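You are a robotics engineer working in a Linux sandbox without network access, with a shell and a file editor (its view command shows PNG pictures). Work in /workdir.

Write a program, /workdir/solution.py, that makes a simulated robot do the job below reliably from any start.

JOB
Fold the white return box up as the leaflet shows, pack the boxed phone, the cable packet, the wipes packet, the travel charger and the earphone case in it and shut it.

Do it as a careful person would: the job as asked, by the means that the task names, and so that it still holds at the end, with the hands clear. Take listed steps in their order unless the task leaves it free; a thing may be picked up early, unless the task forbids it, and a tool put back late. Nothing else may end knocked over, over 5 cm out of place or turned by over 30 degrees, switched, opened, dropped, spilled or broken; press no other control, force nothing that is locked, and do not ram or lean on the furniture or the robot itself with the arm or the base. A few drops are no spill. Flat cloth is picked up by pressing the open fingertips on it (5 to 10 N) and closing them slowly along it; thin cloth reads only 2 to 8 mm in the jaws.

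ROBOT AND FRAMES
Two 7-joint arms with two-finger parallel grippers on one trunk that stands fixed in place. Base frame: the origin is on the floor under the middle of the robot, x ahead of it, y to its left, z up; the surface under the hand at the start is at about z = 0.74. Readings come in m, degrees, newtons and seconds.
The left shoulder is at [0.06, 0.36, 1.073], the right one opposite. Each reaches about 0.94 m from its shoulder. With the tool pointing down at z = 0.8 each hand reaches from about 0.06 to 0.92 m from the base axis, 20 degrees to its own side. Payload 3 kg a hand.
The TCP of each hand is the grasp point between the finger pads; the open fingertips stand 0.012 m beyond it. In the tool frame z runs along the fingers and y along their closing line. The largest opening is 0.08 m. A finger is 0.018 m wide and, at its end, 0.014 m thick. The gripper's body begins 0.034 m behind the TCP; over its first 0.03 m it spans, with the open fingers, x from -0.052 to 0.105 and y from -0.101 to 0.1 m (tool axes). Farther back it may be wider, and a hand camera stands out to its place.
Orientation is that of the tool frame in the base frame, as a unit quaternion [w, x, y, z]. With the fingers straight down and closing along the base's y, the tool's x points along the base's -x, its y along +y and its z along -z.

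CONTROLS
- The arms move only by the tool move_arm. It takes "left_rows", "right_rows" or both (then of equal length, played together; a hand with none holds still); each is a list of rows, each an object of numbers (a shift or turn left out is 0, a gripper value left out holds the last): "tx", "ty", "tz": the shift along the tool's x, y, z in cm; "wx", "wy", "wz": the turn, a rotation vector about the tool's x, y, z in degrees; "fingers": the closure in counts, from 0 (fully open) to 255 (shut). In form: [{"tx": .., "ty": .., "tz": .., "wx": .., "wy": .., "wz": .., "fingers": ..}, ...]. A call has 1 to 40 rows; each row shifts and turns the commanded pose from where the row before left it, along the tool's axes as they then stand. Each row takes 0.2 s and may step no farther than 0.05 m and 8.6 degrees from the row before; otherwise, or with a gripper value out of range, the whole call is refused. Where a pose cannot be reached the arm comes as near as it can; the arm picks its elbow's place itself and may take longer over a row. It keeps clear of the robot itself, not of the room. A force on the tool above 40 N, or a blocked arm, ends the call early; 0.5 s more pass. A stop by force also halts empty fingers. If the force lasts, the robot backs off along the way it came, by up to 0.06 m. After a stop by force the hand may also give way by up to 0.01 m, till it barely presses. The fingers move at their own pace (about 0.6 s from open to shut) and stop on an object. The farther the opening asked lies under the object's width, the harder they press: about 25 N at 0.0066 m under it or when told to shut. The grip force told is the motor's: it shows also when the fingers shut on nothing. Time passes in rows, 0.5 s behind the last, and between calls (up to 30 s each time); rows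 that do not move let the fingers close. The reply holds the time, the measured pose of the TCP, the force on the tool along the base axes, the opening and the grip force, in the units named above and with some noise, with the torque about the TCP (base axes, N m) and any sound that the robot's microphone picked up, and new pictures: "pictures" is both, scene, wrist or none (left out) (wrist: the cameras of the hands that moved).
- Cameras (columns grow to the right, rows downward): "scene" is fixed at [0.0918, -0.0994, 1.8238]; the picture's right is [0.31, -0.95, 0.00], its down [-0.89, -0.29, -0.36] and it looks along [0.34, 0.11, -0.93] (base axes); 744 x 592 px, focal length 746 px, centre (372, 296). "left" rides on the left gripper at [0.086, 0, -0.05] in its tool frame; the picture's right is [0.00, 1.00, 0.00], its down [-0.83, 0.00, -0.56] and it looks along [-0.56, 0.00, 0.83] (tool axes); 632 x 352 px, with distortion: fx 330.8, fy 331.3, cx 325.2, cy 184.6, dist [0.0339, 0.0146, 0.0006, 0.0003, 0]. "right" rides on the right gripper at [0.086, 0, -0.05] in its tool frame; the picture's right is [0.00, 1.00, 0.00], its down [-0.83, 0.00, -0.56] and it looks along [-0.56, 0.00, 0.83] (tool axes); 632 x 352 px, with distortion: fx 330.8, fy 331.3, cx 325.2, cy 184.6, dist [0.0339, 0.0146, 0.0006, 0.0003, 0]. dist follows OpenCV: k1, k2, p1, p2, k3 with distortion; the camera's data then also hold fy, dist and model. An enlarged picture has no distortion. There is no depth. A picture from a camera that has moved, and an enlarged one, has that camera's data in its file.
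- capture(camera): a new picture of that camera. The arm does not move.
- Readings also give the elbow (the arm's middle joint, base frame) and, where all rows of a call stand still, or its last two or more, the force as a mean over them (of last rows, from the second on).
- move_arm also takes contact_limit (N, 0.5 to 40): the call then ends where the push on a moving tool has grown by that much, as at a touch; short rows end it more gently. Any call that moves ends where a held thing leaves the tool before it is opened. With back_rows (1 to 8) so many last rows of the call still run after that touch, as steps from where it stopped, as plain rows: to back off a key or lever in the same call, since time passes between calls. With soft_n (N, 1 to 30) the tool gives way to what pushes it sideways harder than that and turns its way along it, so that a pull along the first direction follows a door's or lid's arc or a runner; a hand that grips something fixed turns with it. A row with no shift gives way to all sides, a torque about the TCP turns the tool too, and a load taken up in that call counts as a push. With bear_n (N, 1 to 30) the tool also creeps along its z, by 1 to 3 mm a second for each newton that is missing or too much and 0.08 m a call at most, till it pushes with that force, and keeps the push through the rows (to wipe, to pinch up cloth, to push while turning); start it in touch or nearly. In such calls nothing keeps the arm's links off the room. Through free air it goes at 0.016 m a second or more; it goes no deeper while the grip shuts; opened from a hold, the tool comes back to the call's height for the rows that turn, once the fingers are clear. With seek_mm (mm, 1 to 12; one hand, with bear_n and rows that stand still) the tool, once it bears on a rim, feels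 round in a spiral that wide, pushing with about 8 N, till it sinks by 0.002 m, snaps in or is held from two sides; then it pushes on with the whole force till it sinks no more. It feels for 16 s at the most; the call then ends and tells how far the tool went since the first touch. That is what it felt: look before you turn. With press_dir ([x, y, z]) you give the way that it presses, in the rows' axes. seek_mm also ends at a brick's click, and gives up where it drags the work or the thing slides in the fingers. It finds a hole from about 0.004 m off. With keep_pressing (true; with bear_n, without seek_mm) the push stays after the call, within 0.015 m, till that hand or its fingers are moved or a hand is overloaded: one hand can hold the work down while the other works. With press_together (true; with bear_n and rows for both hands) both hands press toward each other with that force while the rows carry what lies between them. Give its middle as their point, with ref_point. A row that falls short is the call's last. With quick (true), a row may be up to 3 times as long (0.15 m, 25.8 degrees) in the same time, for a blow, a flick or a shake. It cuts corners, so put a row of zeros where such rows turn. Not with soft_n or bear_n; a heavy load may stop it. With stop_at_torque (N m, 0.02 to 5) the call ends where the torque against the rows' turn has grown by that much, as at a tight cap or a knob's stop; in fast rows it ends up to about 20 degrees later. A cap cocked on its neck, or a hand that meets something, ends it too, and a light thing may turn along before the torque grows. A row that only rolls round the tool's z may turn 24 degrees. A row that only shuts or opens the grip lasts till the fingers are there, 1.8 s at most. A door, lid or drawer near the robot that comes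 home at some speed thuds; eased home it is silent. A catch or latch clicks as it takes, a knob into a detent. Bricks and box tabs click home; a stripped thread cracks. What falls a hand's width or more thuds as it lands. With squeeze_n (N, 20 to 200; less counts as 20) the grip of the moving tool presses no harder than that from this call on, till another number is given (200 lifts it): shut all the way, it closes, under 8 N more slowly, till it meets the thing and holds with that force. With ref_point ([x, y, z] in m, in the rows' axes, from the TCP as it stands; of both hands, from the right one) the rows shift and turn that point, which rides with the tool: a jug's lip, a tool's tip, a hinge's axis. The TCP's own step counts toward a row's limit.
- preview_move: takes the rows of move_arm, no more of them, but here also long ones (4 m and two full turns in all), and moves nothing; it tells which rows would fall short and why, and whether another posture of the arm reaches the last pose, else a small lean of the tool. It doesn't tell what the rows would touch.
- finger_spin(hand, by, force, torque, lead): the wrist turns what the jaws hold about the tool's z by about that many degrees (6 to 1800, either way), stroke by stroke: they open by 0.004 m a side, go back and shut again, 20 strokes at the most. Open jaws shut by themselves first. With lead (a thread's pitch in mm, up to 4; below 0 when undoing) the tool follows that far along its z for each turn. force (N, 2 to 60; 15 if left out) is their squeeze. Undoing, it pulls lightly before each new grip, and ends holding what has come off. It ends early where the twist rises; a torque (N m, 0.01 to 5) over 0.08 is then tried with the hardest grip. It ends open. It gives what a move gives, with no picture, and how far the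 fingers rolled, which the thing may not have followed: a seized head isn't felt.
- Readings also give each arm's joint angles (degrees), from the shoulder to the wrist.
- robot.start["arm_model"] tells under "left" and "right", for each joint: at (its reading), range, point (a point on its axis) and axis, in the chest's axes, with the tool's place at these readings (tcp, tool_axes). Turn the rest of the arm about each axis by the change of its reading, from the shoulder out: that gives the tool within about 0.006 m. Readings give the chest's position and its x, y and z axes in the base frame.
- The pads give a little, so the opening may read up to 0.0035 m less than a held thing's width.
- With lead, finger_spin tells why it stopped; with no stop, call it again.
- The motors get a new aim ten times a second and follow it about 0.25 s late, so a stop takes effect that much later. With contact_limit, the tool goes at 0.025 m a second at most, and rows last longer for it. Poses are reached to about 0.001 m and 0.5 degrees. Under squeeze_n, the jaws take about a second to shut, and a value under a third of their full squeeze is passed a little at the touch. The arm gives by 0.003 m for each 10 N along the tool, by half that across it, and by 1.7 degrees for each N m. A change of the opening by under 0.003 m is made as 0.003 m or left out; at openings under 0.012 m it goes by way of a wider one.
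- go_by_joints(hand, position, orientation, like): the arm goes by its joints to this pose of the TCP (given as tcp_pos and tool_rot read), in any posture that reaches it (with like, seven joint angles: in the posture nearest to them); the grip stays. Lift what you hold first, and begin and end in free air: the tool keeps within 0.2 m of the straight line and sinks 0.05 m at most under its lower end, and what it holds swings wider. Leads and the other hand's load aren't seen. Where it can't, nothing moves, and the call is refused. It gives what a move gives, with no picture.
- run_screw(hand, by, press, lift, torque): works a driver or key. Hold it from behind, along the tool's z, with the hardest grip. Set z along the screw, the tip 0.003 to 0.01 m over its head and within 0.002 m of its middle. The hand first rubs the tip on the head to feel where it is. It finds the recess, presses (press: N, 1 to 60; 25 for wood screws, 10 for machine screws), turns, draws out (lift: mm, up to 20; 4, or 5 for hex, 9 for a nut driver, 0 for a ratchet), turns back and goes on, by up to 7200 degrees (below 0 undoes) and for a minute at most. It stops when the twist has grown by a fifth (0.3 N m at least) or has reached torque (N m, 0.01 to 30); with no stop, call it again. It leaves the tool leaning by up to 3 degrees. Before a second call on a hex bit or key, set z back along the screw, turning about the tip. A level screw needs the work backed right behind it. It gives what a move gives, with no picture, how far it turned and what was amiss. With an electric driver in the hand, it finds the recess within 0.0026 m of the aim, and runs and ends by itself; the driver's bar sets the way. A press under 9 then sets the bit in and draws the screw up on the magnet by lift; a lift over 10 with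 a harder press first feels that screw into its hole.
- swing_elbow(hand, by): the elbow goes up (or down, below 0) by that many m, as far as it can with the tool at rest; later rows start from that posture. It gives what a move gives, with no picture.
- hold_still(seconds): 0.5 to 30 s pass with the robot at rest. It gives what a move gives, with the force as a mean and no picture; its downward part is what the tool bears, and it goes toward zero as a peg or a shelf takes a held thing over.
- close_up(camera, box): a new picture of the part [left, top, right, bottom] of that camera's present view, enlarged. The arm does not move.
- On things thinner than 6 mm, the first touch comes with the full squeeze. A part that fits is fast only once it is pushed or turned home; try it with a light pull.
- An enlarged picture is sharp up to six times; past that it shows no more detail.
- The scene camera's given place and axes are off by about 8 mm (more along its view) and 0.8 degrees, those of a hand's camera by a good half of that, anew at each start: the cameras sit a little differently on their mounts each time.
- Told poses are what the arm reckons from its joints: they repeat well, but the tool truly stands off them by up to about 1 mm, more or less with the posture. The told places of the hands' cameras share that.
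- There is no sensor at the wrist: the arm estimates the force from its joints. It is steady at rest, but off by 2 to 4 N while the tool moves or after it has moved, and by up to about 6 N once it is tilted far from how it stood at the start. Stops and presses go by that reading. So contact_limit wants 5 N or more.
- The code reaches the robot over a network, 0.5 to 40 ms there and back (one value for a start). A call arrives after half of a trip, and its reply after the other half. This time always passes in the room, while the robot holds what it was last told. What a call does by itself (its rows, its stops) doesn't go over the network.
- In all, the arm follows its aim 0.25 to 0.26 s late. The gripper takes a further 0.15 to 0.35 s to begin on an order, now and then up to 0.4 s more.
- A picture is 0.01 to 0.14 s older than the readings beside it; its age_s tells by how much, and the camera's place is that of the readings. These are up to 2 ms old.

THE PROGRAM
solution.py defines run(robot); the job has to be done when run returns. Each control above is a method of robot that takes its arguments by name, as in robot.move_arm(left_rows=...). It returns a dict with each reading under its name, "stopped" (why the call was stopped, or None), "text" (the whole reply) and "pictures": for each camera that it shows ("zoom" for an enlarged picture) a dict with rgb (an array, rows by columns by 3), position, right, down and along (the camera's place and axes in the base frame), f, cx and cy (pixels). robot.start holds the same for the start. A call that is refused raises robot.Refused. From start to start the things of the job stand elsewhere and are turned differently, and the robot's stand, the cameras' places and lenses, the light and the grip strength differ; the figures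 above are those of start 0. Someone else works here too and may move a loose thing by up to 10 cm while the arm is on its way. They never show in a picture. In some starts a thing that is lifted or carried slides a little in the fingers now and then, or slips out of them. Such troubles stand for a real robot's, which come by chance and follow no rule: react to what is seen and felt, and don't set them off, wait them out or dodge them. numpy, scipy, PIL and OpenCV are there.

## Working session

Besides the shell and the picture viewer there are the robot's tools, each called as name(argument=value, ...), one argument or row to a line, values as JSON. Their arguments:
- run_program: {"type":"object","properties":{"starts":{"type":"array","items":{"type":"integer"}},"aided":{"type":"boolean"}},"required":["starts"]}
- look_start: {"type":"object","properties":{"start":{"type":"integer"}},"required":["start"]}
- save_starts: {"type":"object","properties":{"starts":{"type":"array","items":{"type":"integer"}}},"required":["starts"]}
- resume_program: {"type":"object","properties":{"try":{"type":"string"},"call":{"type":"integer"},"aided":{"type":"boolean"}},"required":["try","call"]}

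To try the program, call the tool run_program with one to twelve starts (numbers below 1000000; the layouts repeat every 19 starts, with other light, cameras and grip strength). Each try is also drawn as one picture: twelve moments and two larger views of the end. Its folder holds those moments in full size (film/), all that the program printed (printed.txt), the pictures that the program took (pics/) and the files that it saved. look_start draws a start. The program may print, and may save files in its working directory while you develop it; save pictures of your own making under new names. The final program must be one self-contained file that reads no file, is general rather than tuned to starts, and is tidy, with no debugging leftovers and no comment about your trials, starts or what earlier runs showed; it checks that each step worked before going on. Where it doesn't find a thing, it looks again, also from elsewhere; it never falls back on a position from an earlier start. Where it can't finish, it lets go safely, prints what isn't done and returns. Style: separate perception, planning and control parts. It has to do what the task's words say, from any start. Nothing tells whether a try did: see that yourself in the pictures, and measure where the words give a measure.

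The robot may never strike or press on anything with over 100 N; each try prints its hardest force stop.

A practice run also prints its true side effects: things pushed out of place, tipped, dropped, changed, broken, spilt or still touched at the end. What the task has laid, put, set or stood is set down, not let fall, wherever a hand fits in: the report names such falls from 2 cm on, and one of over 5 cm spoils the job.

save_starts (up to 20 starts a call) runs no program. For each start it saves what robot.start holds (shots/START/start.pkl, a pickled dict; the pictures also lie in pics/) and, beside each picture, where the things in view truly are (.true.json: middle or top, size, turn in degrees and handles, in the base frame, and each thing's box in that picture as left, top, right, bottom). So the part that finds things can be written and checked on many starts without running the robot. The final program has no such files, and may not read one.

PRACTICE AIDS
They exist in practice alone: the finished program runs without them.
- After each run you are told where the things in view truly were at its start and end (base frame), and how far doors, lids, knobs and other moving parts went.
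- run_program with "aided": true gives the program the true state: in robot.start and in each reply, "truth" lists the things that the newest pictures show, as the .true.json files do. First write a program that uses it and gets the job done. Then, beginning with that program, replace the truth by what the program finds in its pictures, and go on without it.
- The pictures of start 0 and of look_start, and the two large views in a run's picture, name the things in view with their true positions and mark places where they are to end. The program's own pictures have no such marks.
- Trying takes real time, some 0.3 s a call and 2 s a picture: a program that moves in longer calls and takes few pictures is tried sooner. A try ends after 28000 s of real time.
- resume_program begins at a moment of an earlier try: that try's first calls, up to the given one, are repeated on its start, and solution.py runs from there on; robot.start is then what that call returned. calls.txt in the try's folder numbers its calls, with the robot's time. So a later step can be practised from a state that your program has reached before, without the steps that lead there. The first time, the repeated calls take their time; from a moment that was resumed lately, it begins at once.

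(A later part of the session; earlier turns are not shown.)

```bash
cd /workdir; cat > /tmp/a.py <<'E'
import json,pickle,numpy as np
from collections import defaultdict
R=defaultdict(list)
for s in range(19):
    T={}
    for c in ['scene','left','right']:
        for t in json.load(open(f'shots/{s}/pics/000_{c}.true.json'))['things']: T[t['name']]=t
    b=T['white return box']; c=np.array(b['centre']); y=np.radians(b['yaw'])
    Rm=np.array([[np.cos(y),-np.sin(y),0],[np.sin(y),np.cos(y),0],[0,0,1]])
    for n,t in T.items():
        if 'pivot' in t:
            R[n].append((s,np.round((np.array(t['centre'])-c)@Rm,3),np.round((np.array(t['pivot'])-c)@Rm,3),np.round(np.array(t['axis'])@Rm,2),np.round((np.array(t['handles'][0])-c)@Rm,3) if 'handles' in t else None,t['shut_open'],t['now']))
for n in R:
    print(n)
    for r in R[n][:8]: print('   ',*r)
E
python3 /tmp/a.py
```

```text
white return box left lid wing
    0 [-0.119  0.215  0.   ] [-0.098  0.212  0.   ] [-0.  1.  0.] [-0.135  0.226  0.   ] [90.0, 0.0] 0.0
    1 [-0.117  0.216  0.   ] [-0.096  0.212  0.   ] [0. 1. 0.] [-0.133  0.228  0.   ] [90.0, 0.0] 0.0
    2 [-0.118  0.215  0.   ] [-0.097  0.211  0.   ] [-0.  1.  0.] [-0.134  0.227  0.   ] [90.0, 0.0] 0.0
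    5 [-0.118  0.214  0.   ] [-0.098  0.211  0.   ] [0. 1. 0.] [-0.135  0.227  0.   ] [90.0, 0.0] 0.0
    7 [-0.118  0.215  0.   ] [-0.097  0.212  0.   ] [-0.  1.  0.] [-0.134  0.227  0.   ] [90.0, 0.0] 0.0
    8 [-0.116  0.215  0.   ] [-0.096  0.211  0.   ] [0.01 1.   0.  ] [-0.133  0.227  0.   ] [90.0, 0.0] 0.0
    9 [-0.117  0.215  0.   ] [-0.097  0.212  0.   ] [0. 1. 0.] [-0.134  0.227  0.   ] [90.0, 0.0] 0.0
    10 [-0.116  0.215  0.   ] [-0.095  0.212  0.   ] [0.01 1.   0.  ] [-0.133  0.228  0.   ] [90.0, 0.0] 0.0
white return box inner wall
    0 [ 0.001 -0.167  0.   ] [ 0.001 -0.141  0.   ] [-1. -0.  0.] [ 0.001 -0.186  0.   ] [90.0, 0.0] -0.0
    1 [-0.    -0.167  0.   ] [-0.001 -0.141  0.   ] [-1.  0.  0.] [-0.001 -0.185  0.   ] [90.0, 0.0] -0.0
    2 [-0.001 -0.167  0.   ] [ 0.    -0.141  0.   ] [-1. -0.  0.] [ 0.    -0.185  0.   ] [90.0, 0.0] -0.0
    3 [-0.001 -0.168  0.   ] [-0.    -0.142  0.   ] [-1.    0.01  0.  ] [-0.    -0.186  0.   ] [90.0, 0.0] -0.0
    4 [-0.001 -0.167  0.   ] [-0.001 -0.141  0.   ] [-1.    0.01  0.  ] [-0.002 -0.185  0.   ] [90.0, 0.0] -0.0
    6 [ 0.001 -0.168  0.   ] [ 0.001 -0.141  0.   ] [-1. -0.  0.] [ 0.001 -0.185  0.   ] [90.0, 0.0] -0.0
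    7 [-0.    -0.167  0.   ] [ 0.    -0.141  0.   ] [-1. -0.  0.] [ 0.    -0.185  0.   ] [90.0, 0.0] -0.0
    8 [-0.001 -0.167  0.   ] [-0.002 -0.141  0.   ] [-1.    0.01  0.  ] [-0.001 -0.186  0.   ] [90.0, 0.0] -0.0
white return box wall top
    0 [ 0.001 -0.138  0.   ] [ 0.001 -0.134  0.   ] [-1. -0.  0.] None [90.0, 0.0] -0.0
    2 [-0.001 -0.138  0.   ] [-0.    -0.134  0.   ] [-1. -0.  0.] None [90.0, 0.0] -0.0
    3 [-0.    -0.139  0.   ] [-0.001 -0.135  0.   ] [-1.    0.01  0.  ] None [90.0, 0.0] -0.0
    4 [-0.002 -0.137  0.   ] [-0.001 -0.134  0.   ] [-1.    0.01  0.  ] None [90.0, 0.0] -0.0
    6 [ 0.    -0.138  0.   ] [ 0.001 -0.135  0.   ] [-1. -0.  0.] None [90.0, 0.0] -0.0
    7 [ 0.    -0.138  0.   ] [ 0.    -0.135  0.   ] [-1. -0.  0.] None [90.0, 0.0] -0.0
    8 [-0.001 -0.138  0.   ] [-0.001 -0.135  0.   ] [-1.    0.01  0.  ] None [90.0, 0.0] -0.0
    9 [-0.001 -0.139  0.   ] [-0.001 -0.134  0.   ] [-1.  0.  0.] None [90.0, 0.0] -0.0
white return box front wall
    0 [ 0.    -0.108  0.   ] [ 0.001 -0.081  0.   ] [-1. -0.  0.] None [90.0, 0.0] -0.0
    2 [-0.001 -0.108  0.   ] [-0.001 -0.081  0.   ] [-1. -0.  0.] None [90.0, 0.0] -0.0
    3 [-0.    -0.108  0.   ] [-0.    -0.082  0.   ] [-1.    0.01  0.  ] None [90.0, 0.0] -0.0
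    4 [-0.001 -0.108  0.   ] [-0.001 -0.081  0.   ] [-1.    0.01  0.  ] None [90.0, 0.0] -0.0
    6 [ 0.    -0.108  0.   ] [-0.    -0.082  0.   ] [-1. -0.  0.] None [90.0, 0.0] -0.0
    7 [-0.    -0.108  0.   ] [-0.    -0.082  0.   ] [-1. -0.  0.] None [90.0, 0.0] -0.0
    8 [-0.001 -0.108  0.   ] [-0.001 -0.082  0.   ] [-1.    0.01  0.  ] None [90.0, 0.0] -0.0
    9 [-0.    -0.108  0.   ] [-0.001 -0.082  0.   ] [-1.  0.  0.] None [90.0, 0.0] -0.0
white return box lid flap
    0 [-0.002  0.31   0.   ] [-0.002  0.288  0.   ] [1. 0. 0.] [-0.002  0.325  0.   ] [90.0, 0.0] 0.0
    1 [0.001 0.31  0.   ] [0.001 0.288 0.   ] [ 1. -0.  0.] [0.002 0.325 0.   ] [90.0, 0.0] 0.0
    2 [-0.    0.31  0.  ] [-0.001  0.288  0.   ] [1. 0. 0.] [-0.001  0.325  0.   ] [90.0, 0.0] 0.0
    4 [0.003 0.31  0.   ] [0.002 0.288 0.   ] [ 1.   -0.01  0.  ] [0.002 0.325 0.   ] [90.0, 0.0] 0.0
    5 [-0.    0.31  0.  ] [-0.001  0.288  0.   ] [ 1. -0.  0.] [0.    0.325 0.   ] [90.0, 0.0] 0.0
    6 [-0.002  0.31   0.   ] [-0.001  0.288  0.   ] [1. 0. 0.] [-0.002  0.324  0.   ] [90.0, 0.0] 0.0
    7 [-0.     0.309  0.   ] [-0.     0.288  0.   ] [1. 0. 0.] [-0.     0.325  0.   ] [90.0, 0.0] 0.0
    8 [0.002 0.31  0.   ] [0.002 0.287 0.   ] [ 1.   -0.01  0.  ] [0.002 0.325 0.   ] [90.0, 0.0] 0.0
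white return box left back ear
    0 [-0.129  0.107  0.   ] [-0.129  0.078  0.   ] [1. 0. 0.] [-0.118  0.13   0.   ] [90.0, 0.0] 0.0
    5 [-0.128  0.107  0.   ] [-0.129  0.078  0.   ] [ 1. -0.  0.] [-0.118  0.13   0.   ] [90.0, 0.0] 0.0
    9 [-0.128  0.108  0.   ] [-0.129  0.078  0.   ] [ 1. -0.  0.] [-0.117  0.13   0.   ] [90.0, 0.0] 0.0
    10 [-0.128  0.108  0.   ] [-0.128  0.079  0.   ] [ 1.   -0.01  0.  ] [-0.116  0.131  0.   ] [90.0, 0.0] 0.0
    12 [-0.128  0.107  0.   ] [-0.129  0.078  0.   ] [ 1. -0.  0.] [-0.117  0.13   0.   ] [90.0, 0.0] 0.0
    14 [-0.128  0.108  0.   ] [-0.129  0.079  0.   ] [0.99 0.   0.  ] [-0.117  0.131  0.   ] [90.0, 0.0] 0.0
    15 [-0.128  0.106  0.   ] [-0.13   0.077  0.   ] [1. 0. 0.] [-0.118  0.129  0.   ] [90.0, 0.0] 0.0
    16 [-0.128  0.107  0.   ] [-0.129  0.077  0.   ] [1.   0.01 0.  ] [-0.118  0.13   0.   ] [90.0, 0.0] 0.0
white return box lid
    0 [-0.001  0.212  0.   ] [-0.     0.135  0.   ] [1. 0. 0.] None [90.0, 0.0] -0.0
    1 [0.001 0.211 0.   ] [0.    0.135 0.   ] [ 1. -0.  0.] None [90.0, 0.0] 0.0
    2 [-0.     0.212  0.   ] [-0.001  0.135  0.   ] [1. 0. 0.] None [90.0, 0.0] 0.0
    4 [0.001 0.211 0.   ] [0.001 0.134 0.   ] [ 1.   -0.01  0.  ] None [90.0, 0.0] 0.0
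    5 [-0.001  0.211  0.   ] [-0.     0.134  0.   ] [ 1. -0.  0.] None [90.0, 0.0] -0.0
    6 [-0.001  0.211  0.   ] [-0.001  0.135  0.   ] [1. 0. 0.] None [90.0, 0.0] 0.0
    7 [0.    0.211 0.   ] [-0.     0.135  0.   ] [1. 0. 0.] None [90.0, 0.0] 0.0
    8 [0.001 0.211 0.   ] [0.001 0.134 0.   ] [ 1.   -0.01  0.  ] None [90.0, 0.0] 0.0
white return box right front ear
    0 [ 0.129 -0.106  0.   ] [ 0.129 -0.077  0.   ] [-1. -0.  0.] [ 0.125 -0.129  0.   ] [90.0, 0.0] -0.0
    1 [ 0.128 -0.107  0.   ] [ 0.128 -0.078  0.   ] [-1.  0.  0.] [ 0.123 -0.13   0.   ] [90.0, 0.0] -0.0
    3 [ 0.128 -0.109  0.   ] [ 0.129 -0.08   0.   ] [-1.    0.01  0.  ] [ 0.123 -0.131  0.   ] [90.0, 0.0] -0.0
    7 [ 0.128 -0.107  0.   ] [ 0.128 -0.078  0.   ] [-1. -0.  0.] [ 0.124 -0.131  0.   ] [90.0, 0.0] -0.0
    8 [ 0.127 -0.109  0.   ] [ 0.128 -0.079  0.   ] [-1.    0.01  0.  ] [ 0.123 -0.131  0.   ] [90.0, 0.0] -0.0
    10 [ 0.128 -0.108  0.   ] [ 0.128 -0.078  0.   ] [-1.    0.01  0.  ] [ 0.124 -0.131  0.   ] [90.0, 0.0] -0.0
    13 [ 0.128 -0.108  0.   ] [ 0.129 -0.078  0.   ] [-1.    0.01  0.  ] [ 0.123 -0.13   0.   ] [90.0, 0.0] -0.0
    16 [ 0.129 -0.107  0.   ] [ 0.13  -0.078  0.   ] [-1.   -0.01  0.  ] [ 0.125 -0.129  0.   ] [90.0, 0.0] -0.0
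white return box left front ear
    0 [-0.127 -0.108  0.   ] [-0.129 -0.079  0.   ] [-1. -0.  0.] [-0.117 -0.131  0.   ] [90.0, 0.0] -0.0
    3 [-0.128 -0.107  0.   ] [-0.129 -0.078  0.   ] [-1.    0.01  0.  ] [-0.118 -0.13   0.   ] [90.0, 0.0] -0.0
    4 [-0.129 -0.106  0.   ] [-0.13  -0.077  0.   ] [-1.    0.01  0.  ] [-0.119 -0.129  0.   ] [90.0, 0.0] -0.0
    5 [-0.129 -0.108  0.   ] [-0.13  -0.078  0.   ] [-1.  0.  0.] [-0.118 -0.131  0.   ] [90.0, 0.0] -0.0
    6 [-0.127 -0.108  0.   ] [-0.128 -0.079  0.   ] [-1. -0.  0.] [-0.117 -0.131  0.   ] [90.0, 0.0] -0.0
    9 [-0.129 -0.107  0.   ] [-0.13  -0.078  0.   ] [-1.  0.  0.] [-0.118 -0.13   0.   ] [90.0, 0.0] -0.0
    11 [-0.127 -0.108  0.   ] [-0.128 -0.078  0.   ] [-1.   -0.01  0.  ] [-0.116 -0.13   0.   ] [90.0, 0.0] -0.0
    12 [-0.127 -0.108  0.   ] [-0.128 -0.079  0.   ] [-1.  0.  0.] [-0.117 -0.131  0.   ] [90.0, 0.0] -0.0
white return box right lid wing
    1 [0.118 0.214 0.   ] [0.098 0.212 0.   ] [-0. -1.  0.] [0.135 0.227 0.   ] [90.0, 0.0] 0.0
    2 [0.116 0.215 0.   ] [0.096 0.212 0.   ] [ 0. -1.  0.] [0.133 0.227 0.   ] [90.0, 0.0] 0.0
    3 [0.119 0.213 0.   ] [0.098 0.21  0.   ] [-0.01 -1.    0.  ] [0.135 0.226 0.   ] [90.0, 0.0] 0.0
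    4 [0.119 0.214 0.   ] [0.098 0.211 0.   ] [-0.01 -1.    0.  ] [0.135 0.227 0.   ] [90.0, 0.0] 0.0
    5 [0.118 0.215 0.   ] [0.096 0.212 0.   ] [-0. -1.  0.] [0.134 0.227 0.   ] [90.0, 0.0] 0.0
    6 [0.116 0.216 0.   ] [0.096 0.212 0.   ] [ 0. -1.  0.] [0.132 0.227 0.   ] [90.0, 0.0] 0.0
    7 [0.117 0.215 0.   ] [0.096 0.211 0.   ] [ 0. -1.  0.] [0.133 0.227 0.   ] [90.0, 0.0] 0.0
    8 [0.119 0.214 0.   ] [0.098 0.21  0.   ] [-0.01 -1.    0.  ] [0.135 0.226 0.   ] [90.0, 0.0] 0.0
white return box right back ear
    1 [0.128 0.107 0.   ] [0.128 0.078 0.   ] [ 1. -0.  0.] [0.124 0.13  0.   ] [90.0, 0.0] 0.0
    2 [0.128 0.108 0.   ] [0.128 0.078 0.   ] [1. 0. 0.] [0.123 0.131 0.   ] [90.0, 0.0] 0.0
    5 [0.128 0.108 0.   ] [0.128 0.078 0.   ] [ 1. -0.  0.] [0.123 0.13  0.   ] [90.0, 0.0] 0.0
    6 [0.127 0.108 0.   ] [0.128 0.079 0.   ] [1. 0. 0.] [0.123 0.131 0.   ] [90.0, 0.0] 0.0
    11 [0.128 0.108 0.   ] [0.129 0.079 0.   ] [1.   0.01 0.  ] [0.123 0.132 0.   ] [90.0, 0.0] 0.0
    13 [0.129 0.107 0.   ] [0.129 0.078 0.   ] [ 1.   -0.01  0.  ] [0.124 0.13  0.   ] [90.0, 0.0] 0.0
    16 [0.128 0.109 0.   ] [0.129 0.079 0.   ] [1.   0.01 0.  ] [0.124 0.131 0.   ] [90.0, 0.0] 0.0
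white return box back wall
    1 [0.    0.109 0.   ] [-0.     0.082  0.   ] [ 1. -0.  0.] None [90.0, 0.0] -0.0
    2 [-0.     0.108  0.   ] [-0.     0.082  0.   ] [1. 0. 0.] None [90.0, 0.0] -0.0
    3 [0.    0.107 0.   ] [0.    0.081 0.   ] [ 1.   -0.01  0.  ] None [90.0, 0.0] -0.0
    5 [0.    0.109 0.   ] [-0.     0.081  0.   ] [ 1. -0.  0.] None [90.0, 0.0] -0.0
    6 [-0.     0.108  0.   ] [0.    0.082 0.   ] [1. 0. 0.] None [90.0, 0.0] -0.0
    9 [0.    0.108 0.   ] [-0.     0.082  0.   ] [ 1. -0.  0.] None [90.0, 0.0] -0.0
    11 [-0.     0.108  0.   ] [-0.     0.082  0.   ] [1.   0.01 0.  ] None [90.0, 0.0] -0.0
    13 [0.001 0.108 0.   ] [0.    0.081 0.   ] [ 1.   -0.01  0.  ] None [90.0, 0.0] -0.0
white return box right side
    1 [ 0.128 -0.001  0.   ] [ 0.102 -0.     0.   ] [-0. -1.  0.] None [90.0, 0.0] 0.0
    3 [ 0.128 -0.001  0.   ] [ 0.101 -0.001  0.   ] [-0.01 -1.    0.  ] None [90.0, 0.0] 0.0
    7 [0.128 0.001 0.   ] [ 0.102 -0.     0.   ] [ 0. -1.  0.] None [90.0, 0.0] 0.0
    8 [ 0.128 -0.001  0.   ] [ 0.101 -0.001  0.   ] [-0.01 -1.    0.  ] None [90.0, 0.0] 0.0
    10 [ 0.128 -0.     0.   ] [ 0.102 -0.     0.   ] [-0.01 -1.    0.  ] None [90.0, 0.0] 0.0
    13 [0.129 0.    0.   ] [ 0.102 -0.     0.   ] [-0.01 -1.    0.  ] None [90.0, 0.0] 0.0
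    16 [0.128 0.001 0.   ] [ 0.102 -0.     0.   ] [ 0.01 -1.    0.  ] None [90.0, 0.0] 0.0
    18 [ 0.129 -0.     0.   ] [0.102 0.    0.   ] [-0. -1.  0.] None [90.0, 0.0] 0.0
white return box left side
    3 [-0.127  0.     0.   ] [-0.101 -0.     0.   ] [0.01 1.   0.  ] None [90.0, 0.0] 0.0
    4 [-0.128  0.001  0.   ] [-0.102  0.001  0.   ] [0.01 1.   0.  ] None [90.0, 0.0] 0.0
    5 [-0.129  0.     0.   ] [-0.102 -0.     0.   ] [0. 1. 0.] None [90.0, 0.0] 0.0
    6 [-0.128 -0.     0.   ] [-0.101 -0.001  0.   ] [-0.  1.  0.] None [90.0, 0.0] 0.0
    9 [-0.128  0.     0.   ] [-0.102 -0.     0.   ] [0. 1. 0.] None [90.0, 0.0] 0.0
    12 [-0.127 -0.001  0.   ] [-0.101 -0.     0.   ] [0. 1. 0.] None [90.0, 0.0] 0.0
    17 [-0.127 -0.     0.   ] [-0.101  0.     0.   ] [-0.  1.  0.] None [90.0, 0.0] 0.0
```

```bash
cd /workdir; cat > solution.py <<'E'
import numpy as np, time
def run(robot):
    r=robot.move_arm(left_rows=[{"ty":4.0}]*6, right_rows=[{"ty":-4.0}]*6, pictures="scene")
    print(r['text'])
    print({k:v for k,v in r.items() if k not in('pictures','text')})
    for box in ([190,60,500,260],[195,85,345,165],[340,80,490,160],[205,140,355,220],[340,135,490,215],[215,180,480,260]):
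        r=robot.close_up(camera="scene",box=box)
        print(r['text'], {k:(v if k!='rgb' else v.shape) for k,v in r['pictures']['zoom'].items()})
    r=robot.close_up(camera="scene",box=[270,240,680,520])
    r=robot.close_up(camera="scene",box=[270,300,420,420])
    r=robot.close_up(camera="scene",box=[270,400,420,520])
    r=robot.close_up(camera="scene",box=[410,250,560,370])
    r=robot.close_up(camera="scene",box=[520,250,670,370])
    print(dir(robot))
E
```

```text
(no output)
```

run_program(
  starts=[1],
  aided=true,
)

```text
start 1: the program ran to its end; ended at 2 s after 12 calls; force stops 1, the hardest at 40 N; side effects: none; picture: runs/002_start1/film.png
truly, at the start (base frame, m): white return box middle [0.534, -0.162, 0.741], turned -173.0 degrees; boxed phone middle [0.616, 0.263, 0.748], turned 107.0 degrees; white return box inside top [0.534, -0.164, 0.743], turned -173.0 degrees; cable packet middle [0.659, 0.112, 0.75], turned -147.0 degrees; wipes packet middle [0.782, -0.472, 0.749], turned 80.0 degrees; travel charger middle [0.514, -0.587, 0.751], turned 74.0 degrees; earphone case middle [0.856, -0.411, 0.751], turned 65.0 degrees; white return box right lid wing middle [0.443, -0.389, 0.741], turned to 0.0 degrees (shut 90.0, open 0.0); white return box lid middle [0.559, -0.372, 0.741], turned to 0.0 degrees (shut 90.0, open 0.0); white return box right back ear middle [0.42, -0.284, 0.741], turned to 0.0 degrees (shut 90.0, open 0.0); white return box lid flap middle [0.571, -0.47, 0.741], turned to 0.0 degrees (shut 90.0, open 0.0); white return box back wall middle [0.547, -0.27, 0.741], turned to -0.0 degrees (shut 90.0, open 0.0); white return box right side middle [0.407, -0.177, 0.741], turned to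 0.0 degrees (shut 90.0, open 0.0); white return box left lid wing middle [0.676, -0.362, 0.741], turned to 0.0 degrees (shut 90.0, open 0.0); white return box right front ear middle [0.394, -0.071, 0.741], turned to -0.0 degrees (shut 90.0, open 0.0); white return box inner wall middle [0.514, 0.004, 0.741], turned to -0.0 degrees (shut 90.0, open 0.0)
truly, at the end (base frame, m): white return box middle [0.534, -0.162, 0.741], turned -173.0 degrees; boxed phone middle [0.616, 0.263, 0.748], turned 107.0 degrees; white return box inside top [0.534, -0.164, 0.743], turned -173.0 degrees; cable packet middle [0.659, 0.112, 0.75], turned -147.0 degrees; wipes packet middle [0.782, -0.472, 0.749], turned 80.0 degrees; travel charger middle [0.514, -0.587, 0.751], turned 74.0 degrees; earphone case middle [0.856, -0.411, 0.751], turned 65.0 degrees; white return box lid flap middle [0.571, -0.47, 0.741], turned to 0.0 degrees (shut 90.0, open 0.0); white return box right lid wing middle [0.443, -0.389, 0.741], turned to 0.0 degrees (shut 90.0, open 0.0); white return box lid middle [0.559, -0.372, 0.741], turned to 0.0 degrees (shut 90.0, open 0.0); white return box right back ear middle [0.42, -0.284, 0.741], turned to 0.0 degrees (shut 90.0, open 0.0); white return box left lid wing middle [0.676, -0.362, 0.741], turned to 0.0 degrees (shut 90.0, open 0.0); white return box inner wall middle [0.514, 0.004, 0.741], turned to -0.0 degrees (shut 90.0, open 0.0); white return box back wall middle [0.547, -0.27, 0.741], turned to -0.0 degrees (shut 90.0, open 0.0); white return box wall top middle [0.518, -0.025, 0.741], turned to -0.0 degrees (shut 90.0, open 0.0); white return box right front ear middle [0.394, -0.071, 0.741], turned to -0.0 degrees (shut 90.0, open 0.0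)
truly, parts that move: white return box right lid wing turns from 90 (shut) to 0 (open) degrees: 0 at the start, 0 to 0 on the way, 0 at the end; white return box lid turns from 90 (shut) to 0 (open) degrees: 0 at the start, 0 to 0 on the way, 0 at the end; white return box right back ear turns from 90 (shut) to 0 (open) degrees: 0 at the start, 0 to 0 on the way, 0 at the end; white return box lid flap turns from 90 (shut) to 0 (open) degrees: 0 at the start, 0 to 0 on the way, 0 at the end; white return box back wall turns from 90 (shut) to 0 (open) degrees: -0 at the start, -0 to -0 on the way, -0 at the end; white return box right side turns from 90 (shut) to 0 (open) degrees: 0 at the start, 0 to 0 on the way, 0 at the end; white return box left lid wing turns from 90 (shut) to 0 (open) degrees: 0 at the start, 0 to 0 on the way, 0 at the end; white return box right front ear turns from 90 (shut) to 0 (open) degrees: -0 at the start, -0 to -0 on the way, -0 at the end
: [90.0, 0.0]}, {'name': 'white return box wall top', 'centre': [0.518, -0.025, 0.741], 'moves': 'turns', 'axis': [0.99, 0.12, 0.0], 'pivot': [0.518, -0.029, 0.741], 'now': -0.0, 'shut_open': [90.0, 0.0]}]}
2.40 times; it has an f, cx and cy of its own {'position': array([ 0.2653, -0.0177,  1.7922]), 'right': array([-0.2262, -0.9741,  0.    ]), 'down': array([-0.8987,  0.2087, -0.3858]), 'along': array([ 0.3758, -0.0873, -0.9226]), 'f': 1627.9, 'cx': 436.8, 'cy': 622.4, 'age_s': 0.12, 'rgb': (592, 744, 3)}
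4.96 times; it has an f, cx and cy of its own {'position': array([ 0.2653, -0.0177,  1.7922]), 'right': array([-0.2262, -0.9741,  0.    ]), 'down': array([-0.8987,  0.2087, -0.3858]), 'along': array([ 0.3758, -0.0873, -0.9226]), 'f': 3364.4, 'cx': 877.9, 'cy': 1144.2, 'age_s': 0.127, 'rgb': (592, 744, 3)}
4.96 times; it has an f, cx and cy of its own {'position': array([ 0.2653, -0.0177,  1.7922]), 'right': array([-0.2262, -0.9741,  0.    ]), 'down': array([-0.8987,  0.2087, -0.3858]), 'along': array([ 0.3758, -0.0873, -0.9226]), 'f': 3364.4, 'cx': 158.7, 'cy': 1169.0, 'age_s': 0.134, 'rgb': (592, 744, 3)}
4.96 times; it has an f, cx and cy of its own {'position': array([ 0.2653, -0.0177,  1.7922]), 'right': array([-0.2262, -0.9741,  0.    ]), 'down': array([-0.8987,  0.2087, -0.3858]), 'along': array([ 0.3758, -0.0873, -0.9226]), 'f': 3364.4, 'cx': 828.3, 'cy': 871.4, 'age_s': 0.14, 'rgb': (592, 744, 3)}
4.96 times; it has an f, cx and cy of its own {'position': array([ 0.2653, -0.0177,  1.7922]), 'right': array([-0.2262, -0.9741,  0.    ]), 'down': array([-0.8987,  0.2087, -0.3858]), 'along': array([ 0.3758, -0.0873, -0.9226]), 'f': 3364.4, 'cx': 158.7, 'cy': 896.2, 'age_s': 0.137, 'rgb': (592, 744, 3)}
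2.81 times; it has an f, cx and cy of its own {'position': array([ 0.2653, -0.0177,  1.7922]), 'right': array([-0.2262, -0.9741,  0.    ]), 'down': array([-0.8987,  0.2087, -0.3858]), 'along': array([ 0.3758, -0.0873, -0.9226]), 'f': 1904.4, 'cx': 440.8, 'cy': 509.4, 'age_s': 0.111, 'rgb': (592, 744, 3)}
['Refused', '__class__', '__delattr__', '__dict__', '__dir__', '__doc__', '__eq__', '__firstlineno__', '__format__', '__ge__', '__getattr__', '__getattribute__', '__getstate__', '__gt__', '__hash__', '__init__', '__init_subclass__', '__le__', '__lt__', '__module__', '__ne__', '__new__', '__reduce__', '__reduce_ex__', '__repr__', '__setattr__', '__sizeof__', '__static_attributes__', '__str__', '__subclasshook__', '__weakref__', '_answer', '_n', 'start']
```

```bash
cd /workdir; ls -R runs/002_start1; head -c 2500 runs/002_start1/printed.txt; cat runs/002_start1/calls.txt
```

```text
runs/002_start1:
calls.txt
film
film.png
pics
printed.txt
solution.py

runs/002_start1/film:
00_0s.png
01_0s.png
02_0s.png
03_2s.png
04_2s.png
05_2s.png
06_2s.png
07_2s.png
08_2s.png
09_2s.png
10_2s.png
11_2s.png

runs/002_start1/pics:
000_left.json
000_left.png
000_right.json
000_right.png
000_scene.json
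000_scene.png
001_scene.json
001_scene.png
002_zoom.json
002_zoom.png
003_zoom.json
003_zoom.png
004_zoom.json
004_zoom.png
005_zoom.json
005_zoom.png
006_zoom.json
006_zoom.png
007_zoom.json
007_zoom.png
008_zoom.json
008_zoom.png
009_zoom.json
009_zoom.png
010_zoom.json
010_zoom.png
011_zoom.json
011_zoom.png
012_zoom.json
012_zoom.png
t: 1.8
left_tcp_pos: [0.407, 0.2443, 1.0637]
left_tool_rot: [0.002, 0.0, 1.0, -0.002]
left_ft_force: [-1.4, 3.5, -0.3]
left_ft_torque: [-0.44, -0.07, -0.2]
left_gripper_width: 0.0801
left_finger_force: 0.1
left_joint angles: [24.2, -32.2, -5.4, 151.0, -3.1, 60.8, 21.1]
left_elbow: [-0.0271, 0.4081, 1.3838]
right_tcp_pos: [0.4513, -0.5975, 0.9884]
right_tool_rot: [0.002, 0.0, 1.0, 0.0]
right_ft_force: [0.5, 0.2, 0.0]
right_ft_torque: [0.05, 0.02, 0.1]
right_gripper_width: 0.0801
right_finger_force: 0.1
right_joint angles: [-18.3, -8.8, -13.1, 141.8, -2.5, 46.7, -29.5]
right_elbow: [0.084, -0.387, 1.3979]
left joints allow a turn about the tool's z of: [280.0, -150.0]
right joints allow a turn about the tool's z of: [150.0, -180.0]
chest position: [-0.0004, 0.0013, 1.0729]
chest axes: [[1.0, 0.0003, 0.0005], [-0.0003, 1.0, -0.0012], [-0.0005, 0.0012, 1.0]]
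stops so far: 1, the hardest at 40 N
stopped in row 6 (right hand): the force on the tool passed its limit at 40 N (the readings are from after the stop); the commanded pose is now the measured one
{'stopped': 'stopped in row 6 (right hand): the force on the tool passed its limit at 40 N (the readings are from after the stop); the commanded pose is now the measured one', 't': 1.8, 'left_tcp_pos': [0.407, 0.2443, 1.0637], 'left_tool_rot': [0.002, 0.0, 1.0, -0.002], 'left_ft_force': [-1.4, 3.5, -0.3], 'left_ft_torque': [-0.44, -0.07, -0.2], 'left_gripper_width': 0.0801, 'left_finger_force': 0.1, 'left_joint angles': [24.2, -32.2, -5.4, 151.0, -3.1, 60.8, 21.1], 'left_elbow': [-0.0271, 0.4081, 1.3838], 'right_tcp_pos': [0.4513, -0.5975, 0.9884], 'right_tool_rot': [0.002, 0.0, 1.0, 0.0], 'right_ft_force': [0.5, 0.2, 0.0], 'right_ft_torque': [0.05, 0.02, 0.1], 'right_gripper_width': 0.0801, 'right_finger_force': 0.1, 'right_joint angles': [-18.3, -8.8, -13.1, 141.8, -2.5, 46.7, -29.5], 'right_elbow': [0.084, -0.387, 1.3979], "left joints allow a turn about the tool's z of": [280.0, -150.0], "right joints allow a turn about the tool's z of": [150.0, -180.0], 'chest position': [-0.0004, 0.0013, 1.0729], 'chest axes': [[1.0, 0.0003, 0.0005], [-0.0003, 1.0, -0.0012], [-0.0005, 0.0012, 1.0]], 'stops so far': '1, the hardest at 40 N', 'stopped in row 6 (right hand)': 'the force on the tool passed its limit at 40 N (the readings are from after the stop); the commanded pose is now the measured one', 'truth': [{'name': 'white return box', 'centre': [0.534, -0.162, 0.741], 'size': [0.203, 0.163, 0.003], 'yaw': -173.0, 't1 1.8 s move_arm
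2 1.9 s close_up
3 1.9 s close_up
4 2.0 s close_up
5 2.0 s close_up
6 2.0 s close_up
7 2.1 s close_up
8 2.1 s close_up
9 2.1 s close_up
10 2.2 s close_up
11 2.2 s close_up
12 2.2 s close_up
```

View /workdir/runs/002_start1/film.png

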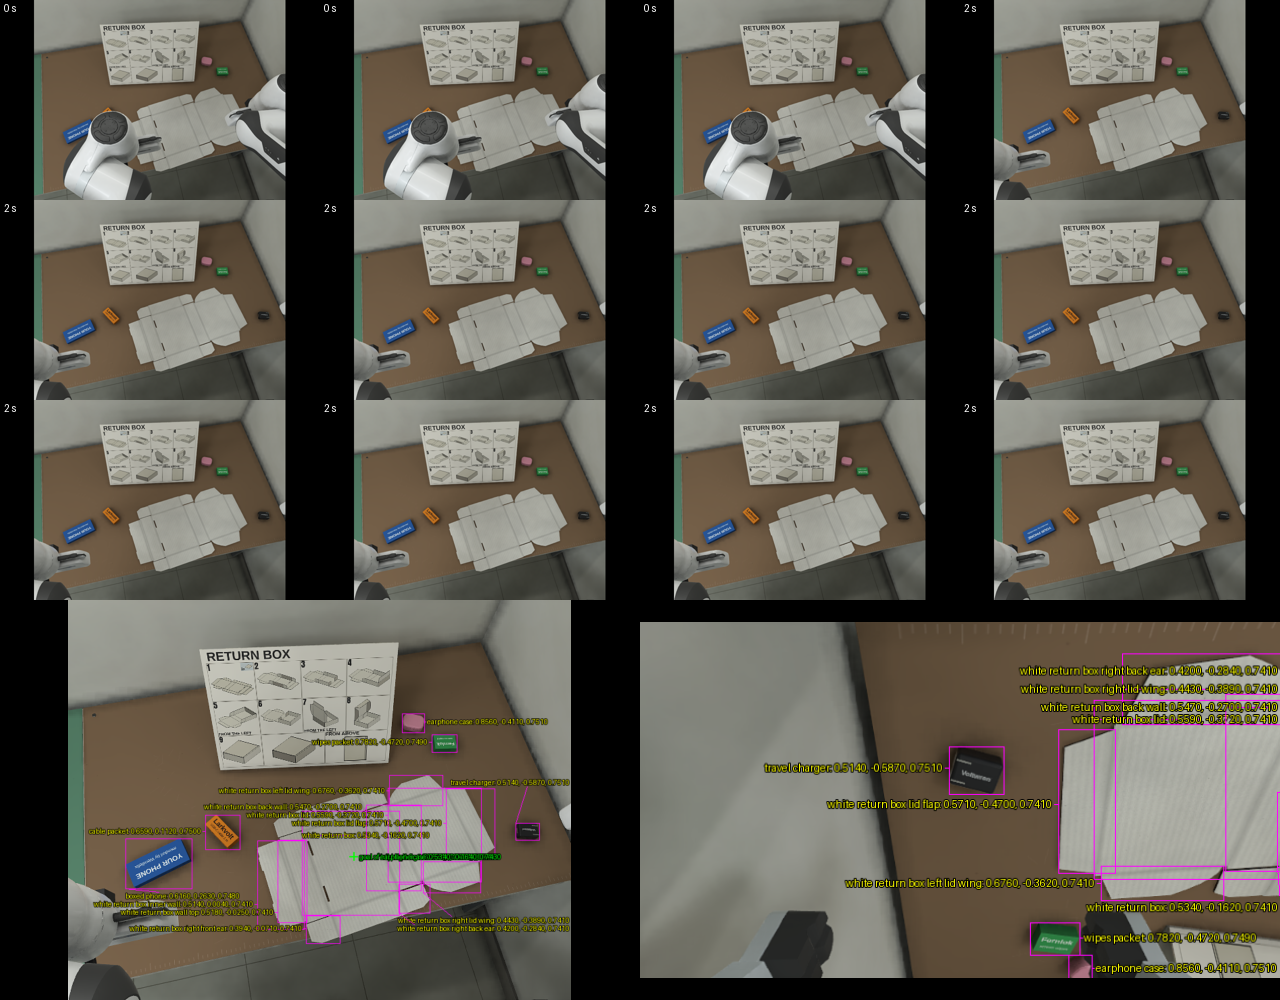

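```bash
cd /workdir; python3 -c "
from PIL import Image
W=Image.new('RGB',(744*2,592*2))
for i,k in enumerate([3,4,5,6]): W.paste(Image.open(f'runs/002_start1/pics/{k:03d}_zoom.png'),(744*(i%2),592*(i//2)))
W.save('pics/leaf.png')
W=Image.new('RGB',(744*2,592*2))
for i,k in enumerate([9,10,11,12]): W.paste(Image.open(f'runs/002_start1/pics/{k:03d}_zoom.png'),(744*(i%2),592*(i//2)))
W.save('pics/blank.png')
"
```

```text
(no output)
```

View /workdir/pics/leaf.png

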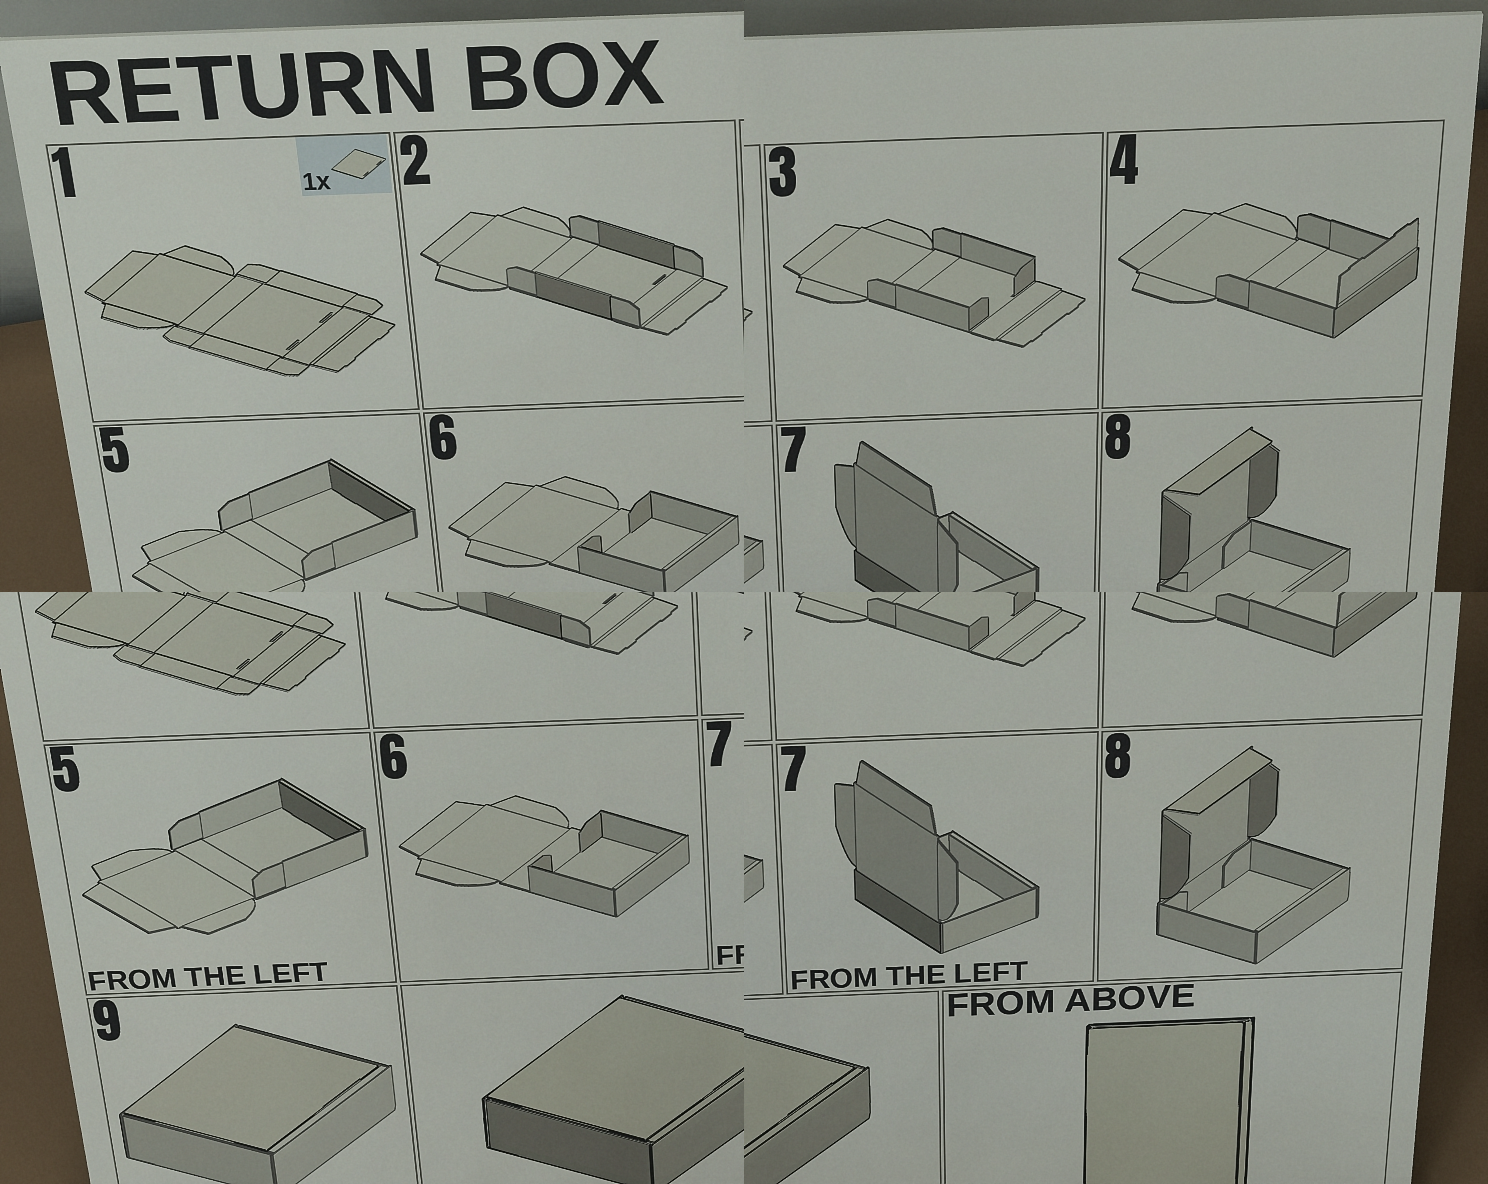

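View /workdir/pics/blank.png

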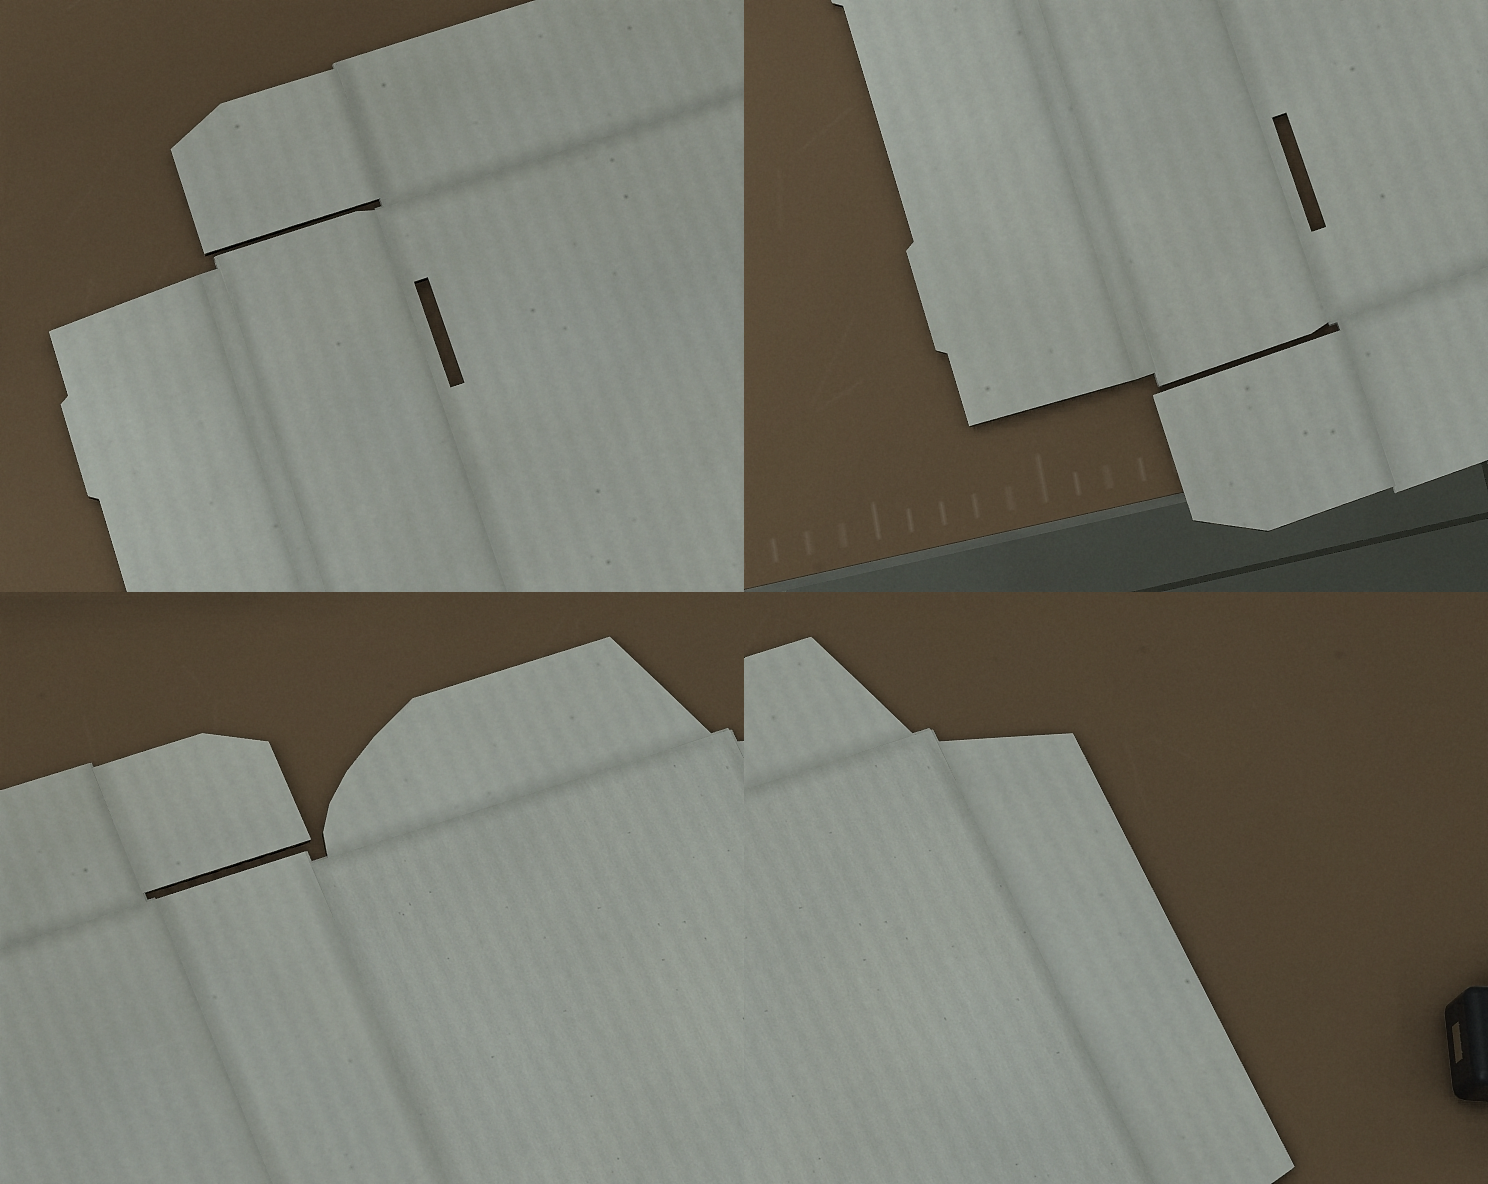

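```bash
cd /workdir; mkdir -p dev; cat > dev/util.py <<'E'
import json,pickle,numpy as np,cv2
from PIL import Image
def load(path):
    p=json.load(open(path.replace('.png','.json'))); p['rgb']=np.array(Image.open(path).convert('RGB')); return p
def project(p,P):
    P=np.asarray(P,float); d=P-np.array(p['position'])
    z=d@np.array(p['along']); x=d@np.array(p['right'])/z; y=d@np.array(p['down'])/z
    if p.get('dist') is not None:
        k1,k2,p1,p2,k3=p['dist']; r2=x*x+y*y; g=1+k1*r2+k2*r2*r2+k3*r2**3
        x,y=x*g+2*p1*x*y+p2*(r2+2*x*x),y*g+p1*(r2+2*y*y)+2*p2*x*y
    return np.stack([p['cx']+p['f']*x,p['cy']+p.get('fy',p['f'])*y],-1)
def topview(p,z=0.74,xr=(0.15,1.15),yr=(-0.85,0.65),res=0.002):
    xs=np.arange(xr[1],xr[0],-res); ys=np.arange(yr[1],yr[0],-res)
    X,Y=np.meshgrid(xs,ys,indexing='ij')
    uv=project(p,np.stack([X,Y,np.full_like(X,z)],-1)).astype(np.float32)
    return cv2.remap(p['rgb'],uv[...,0]-0.5,uv[...,1]-0.5,cv2.INTER_LINEAR)
def truth(s):
    T={}
    for c in ['scene','left','right']:
        for t in json.load(open(f'/workdir/shots/{s}/pics/000_{c}.true.json'))['things']: T[t['name']]=t
    return T
def sheet(ims,cols,path):
    h=max(i.shape[0] for i in ims); w=max(i.shape[1] for i in ims); rows=-(-len(ims)//cols)
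    W=np.zeros((rows*h,cols*w,3),np.uint8)
    for k,i in enumerate(ims): W[(k//cols)*h:(k//cols)*h+i.shape[0],(k%cols)*w:(k%cols)*w+i.shape[1]]=i
    Image.fromarray(W).save(path)
E
cat > /tmp/a.py <<'E'
import sys; sys.path.insert(0,'dev')
from util import *
ims=[]
res=0.003
for s in range(19):
    p=load(f'shots/{s}/pics/000_scene.png'); im=topview(p,res=res)
    f=lambda x,y:(int((0.65-y)/res),int((1.15-x)/res))
    for x in np.arange(0.2,1.15,0.2): cv2.line(im,f(x,0.65),f(x,-0.85),(0,255,255),1)
    for y in np.arange(-0.8,0.65,0.2): cv2.line(im,f(0.15,y),f(1.15,y),(255,255,0) if abs(y)<.01 else (0,255,255),1)
    T=truth(s)
    for n in ['boxed phone','cable packet','wipes packet','travel charger','earphone case']:
        if n in T: cv2.circle(im,f(*T[n]['centre'][:2]),4,(255,0,0),-1)
    cv2.putText(im,str(s),(5,25),0,0.9,(255,0,0),2)
    ims.append(im)
    if 'leaflet' in T: print(s,T['leaflet'])
sheet(ims,4,'pics/top.png')
E
python3 /tmp/a.py
```

```text
4 {'name': 'leaflet', 'centre': [0.845, 0.043, 0.873], 'size': [0.42, 0.193, 0.265], 'yaw': -96.0, 'tilt': 0, 'foot_top_z': [0.74, 1.005], 'box': [404, 267, 678, 381]}
9 {'name': 'leaflet', 'centre': [0.853, -0.151, 0.873], 'size': [0.42, 0.193, 0.265], 'yaw': -87.0, 'tilt': 0, 'foot_top_z': [0.74, 1.005], 'box': [349, 252, 678, 381]}
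12 {'name': 'leaflet', 'centre': [0.842, -0.157, 0.873], 'size': [0.42, 0.193, 0.265], 'yaw': -98.0, 'tilt': 0, 'foot_top_z': [0.74, 1.005], 'box': [343, 188, 678, 381]}
```

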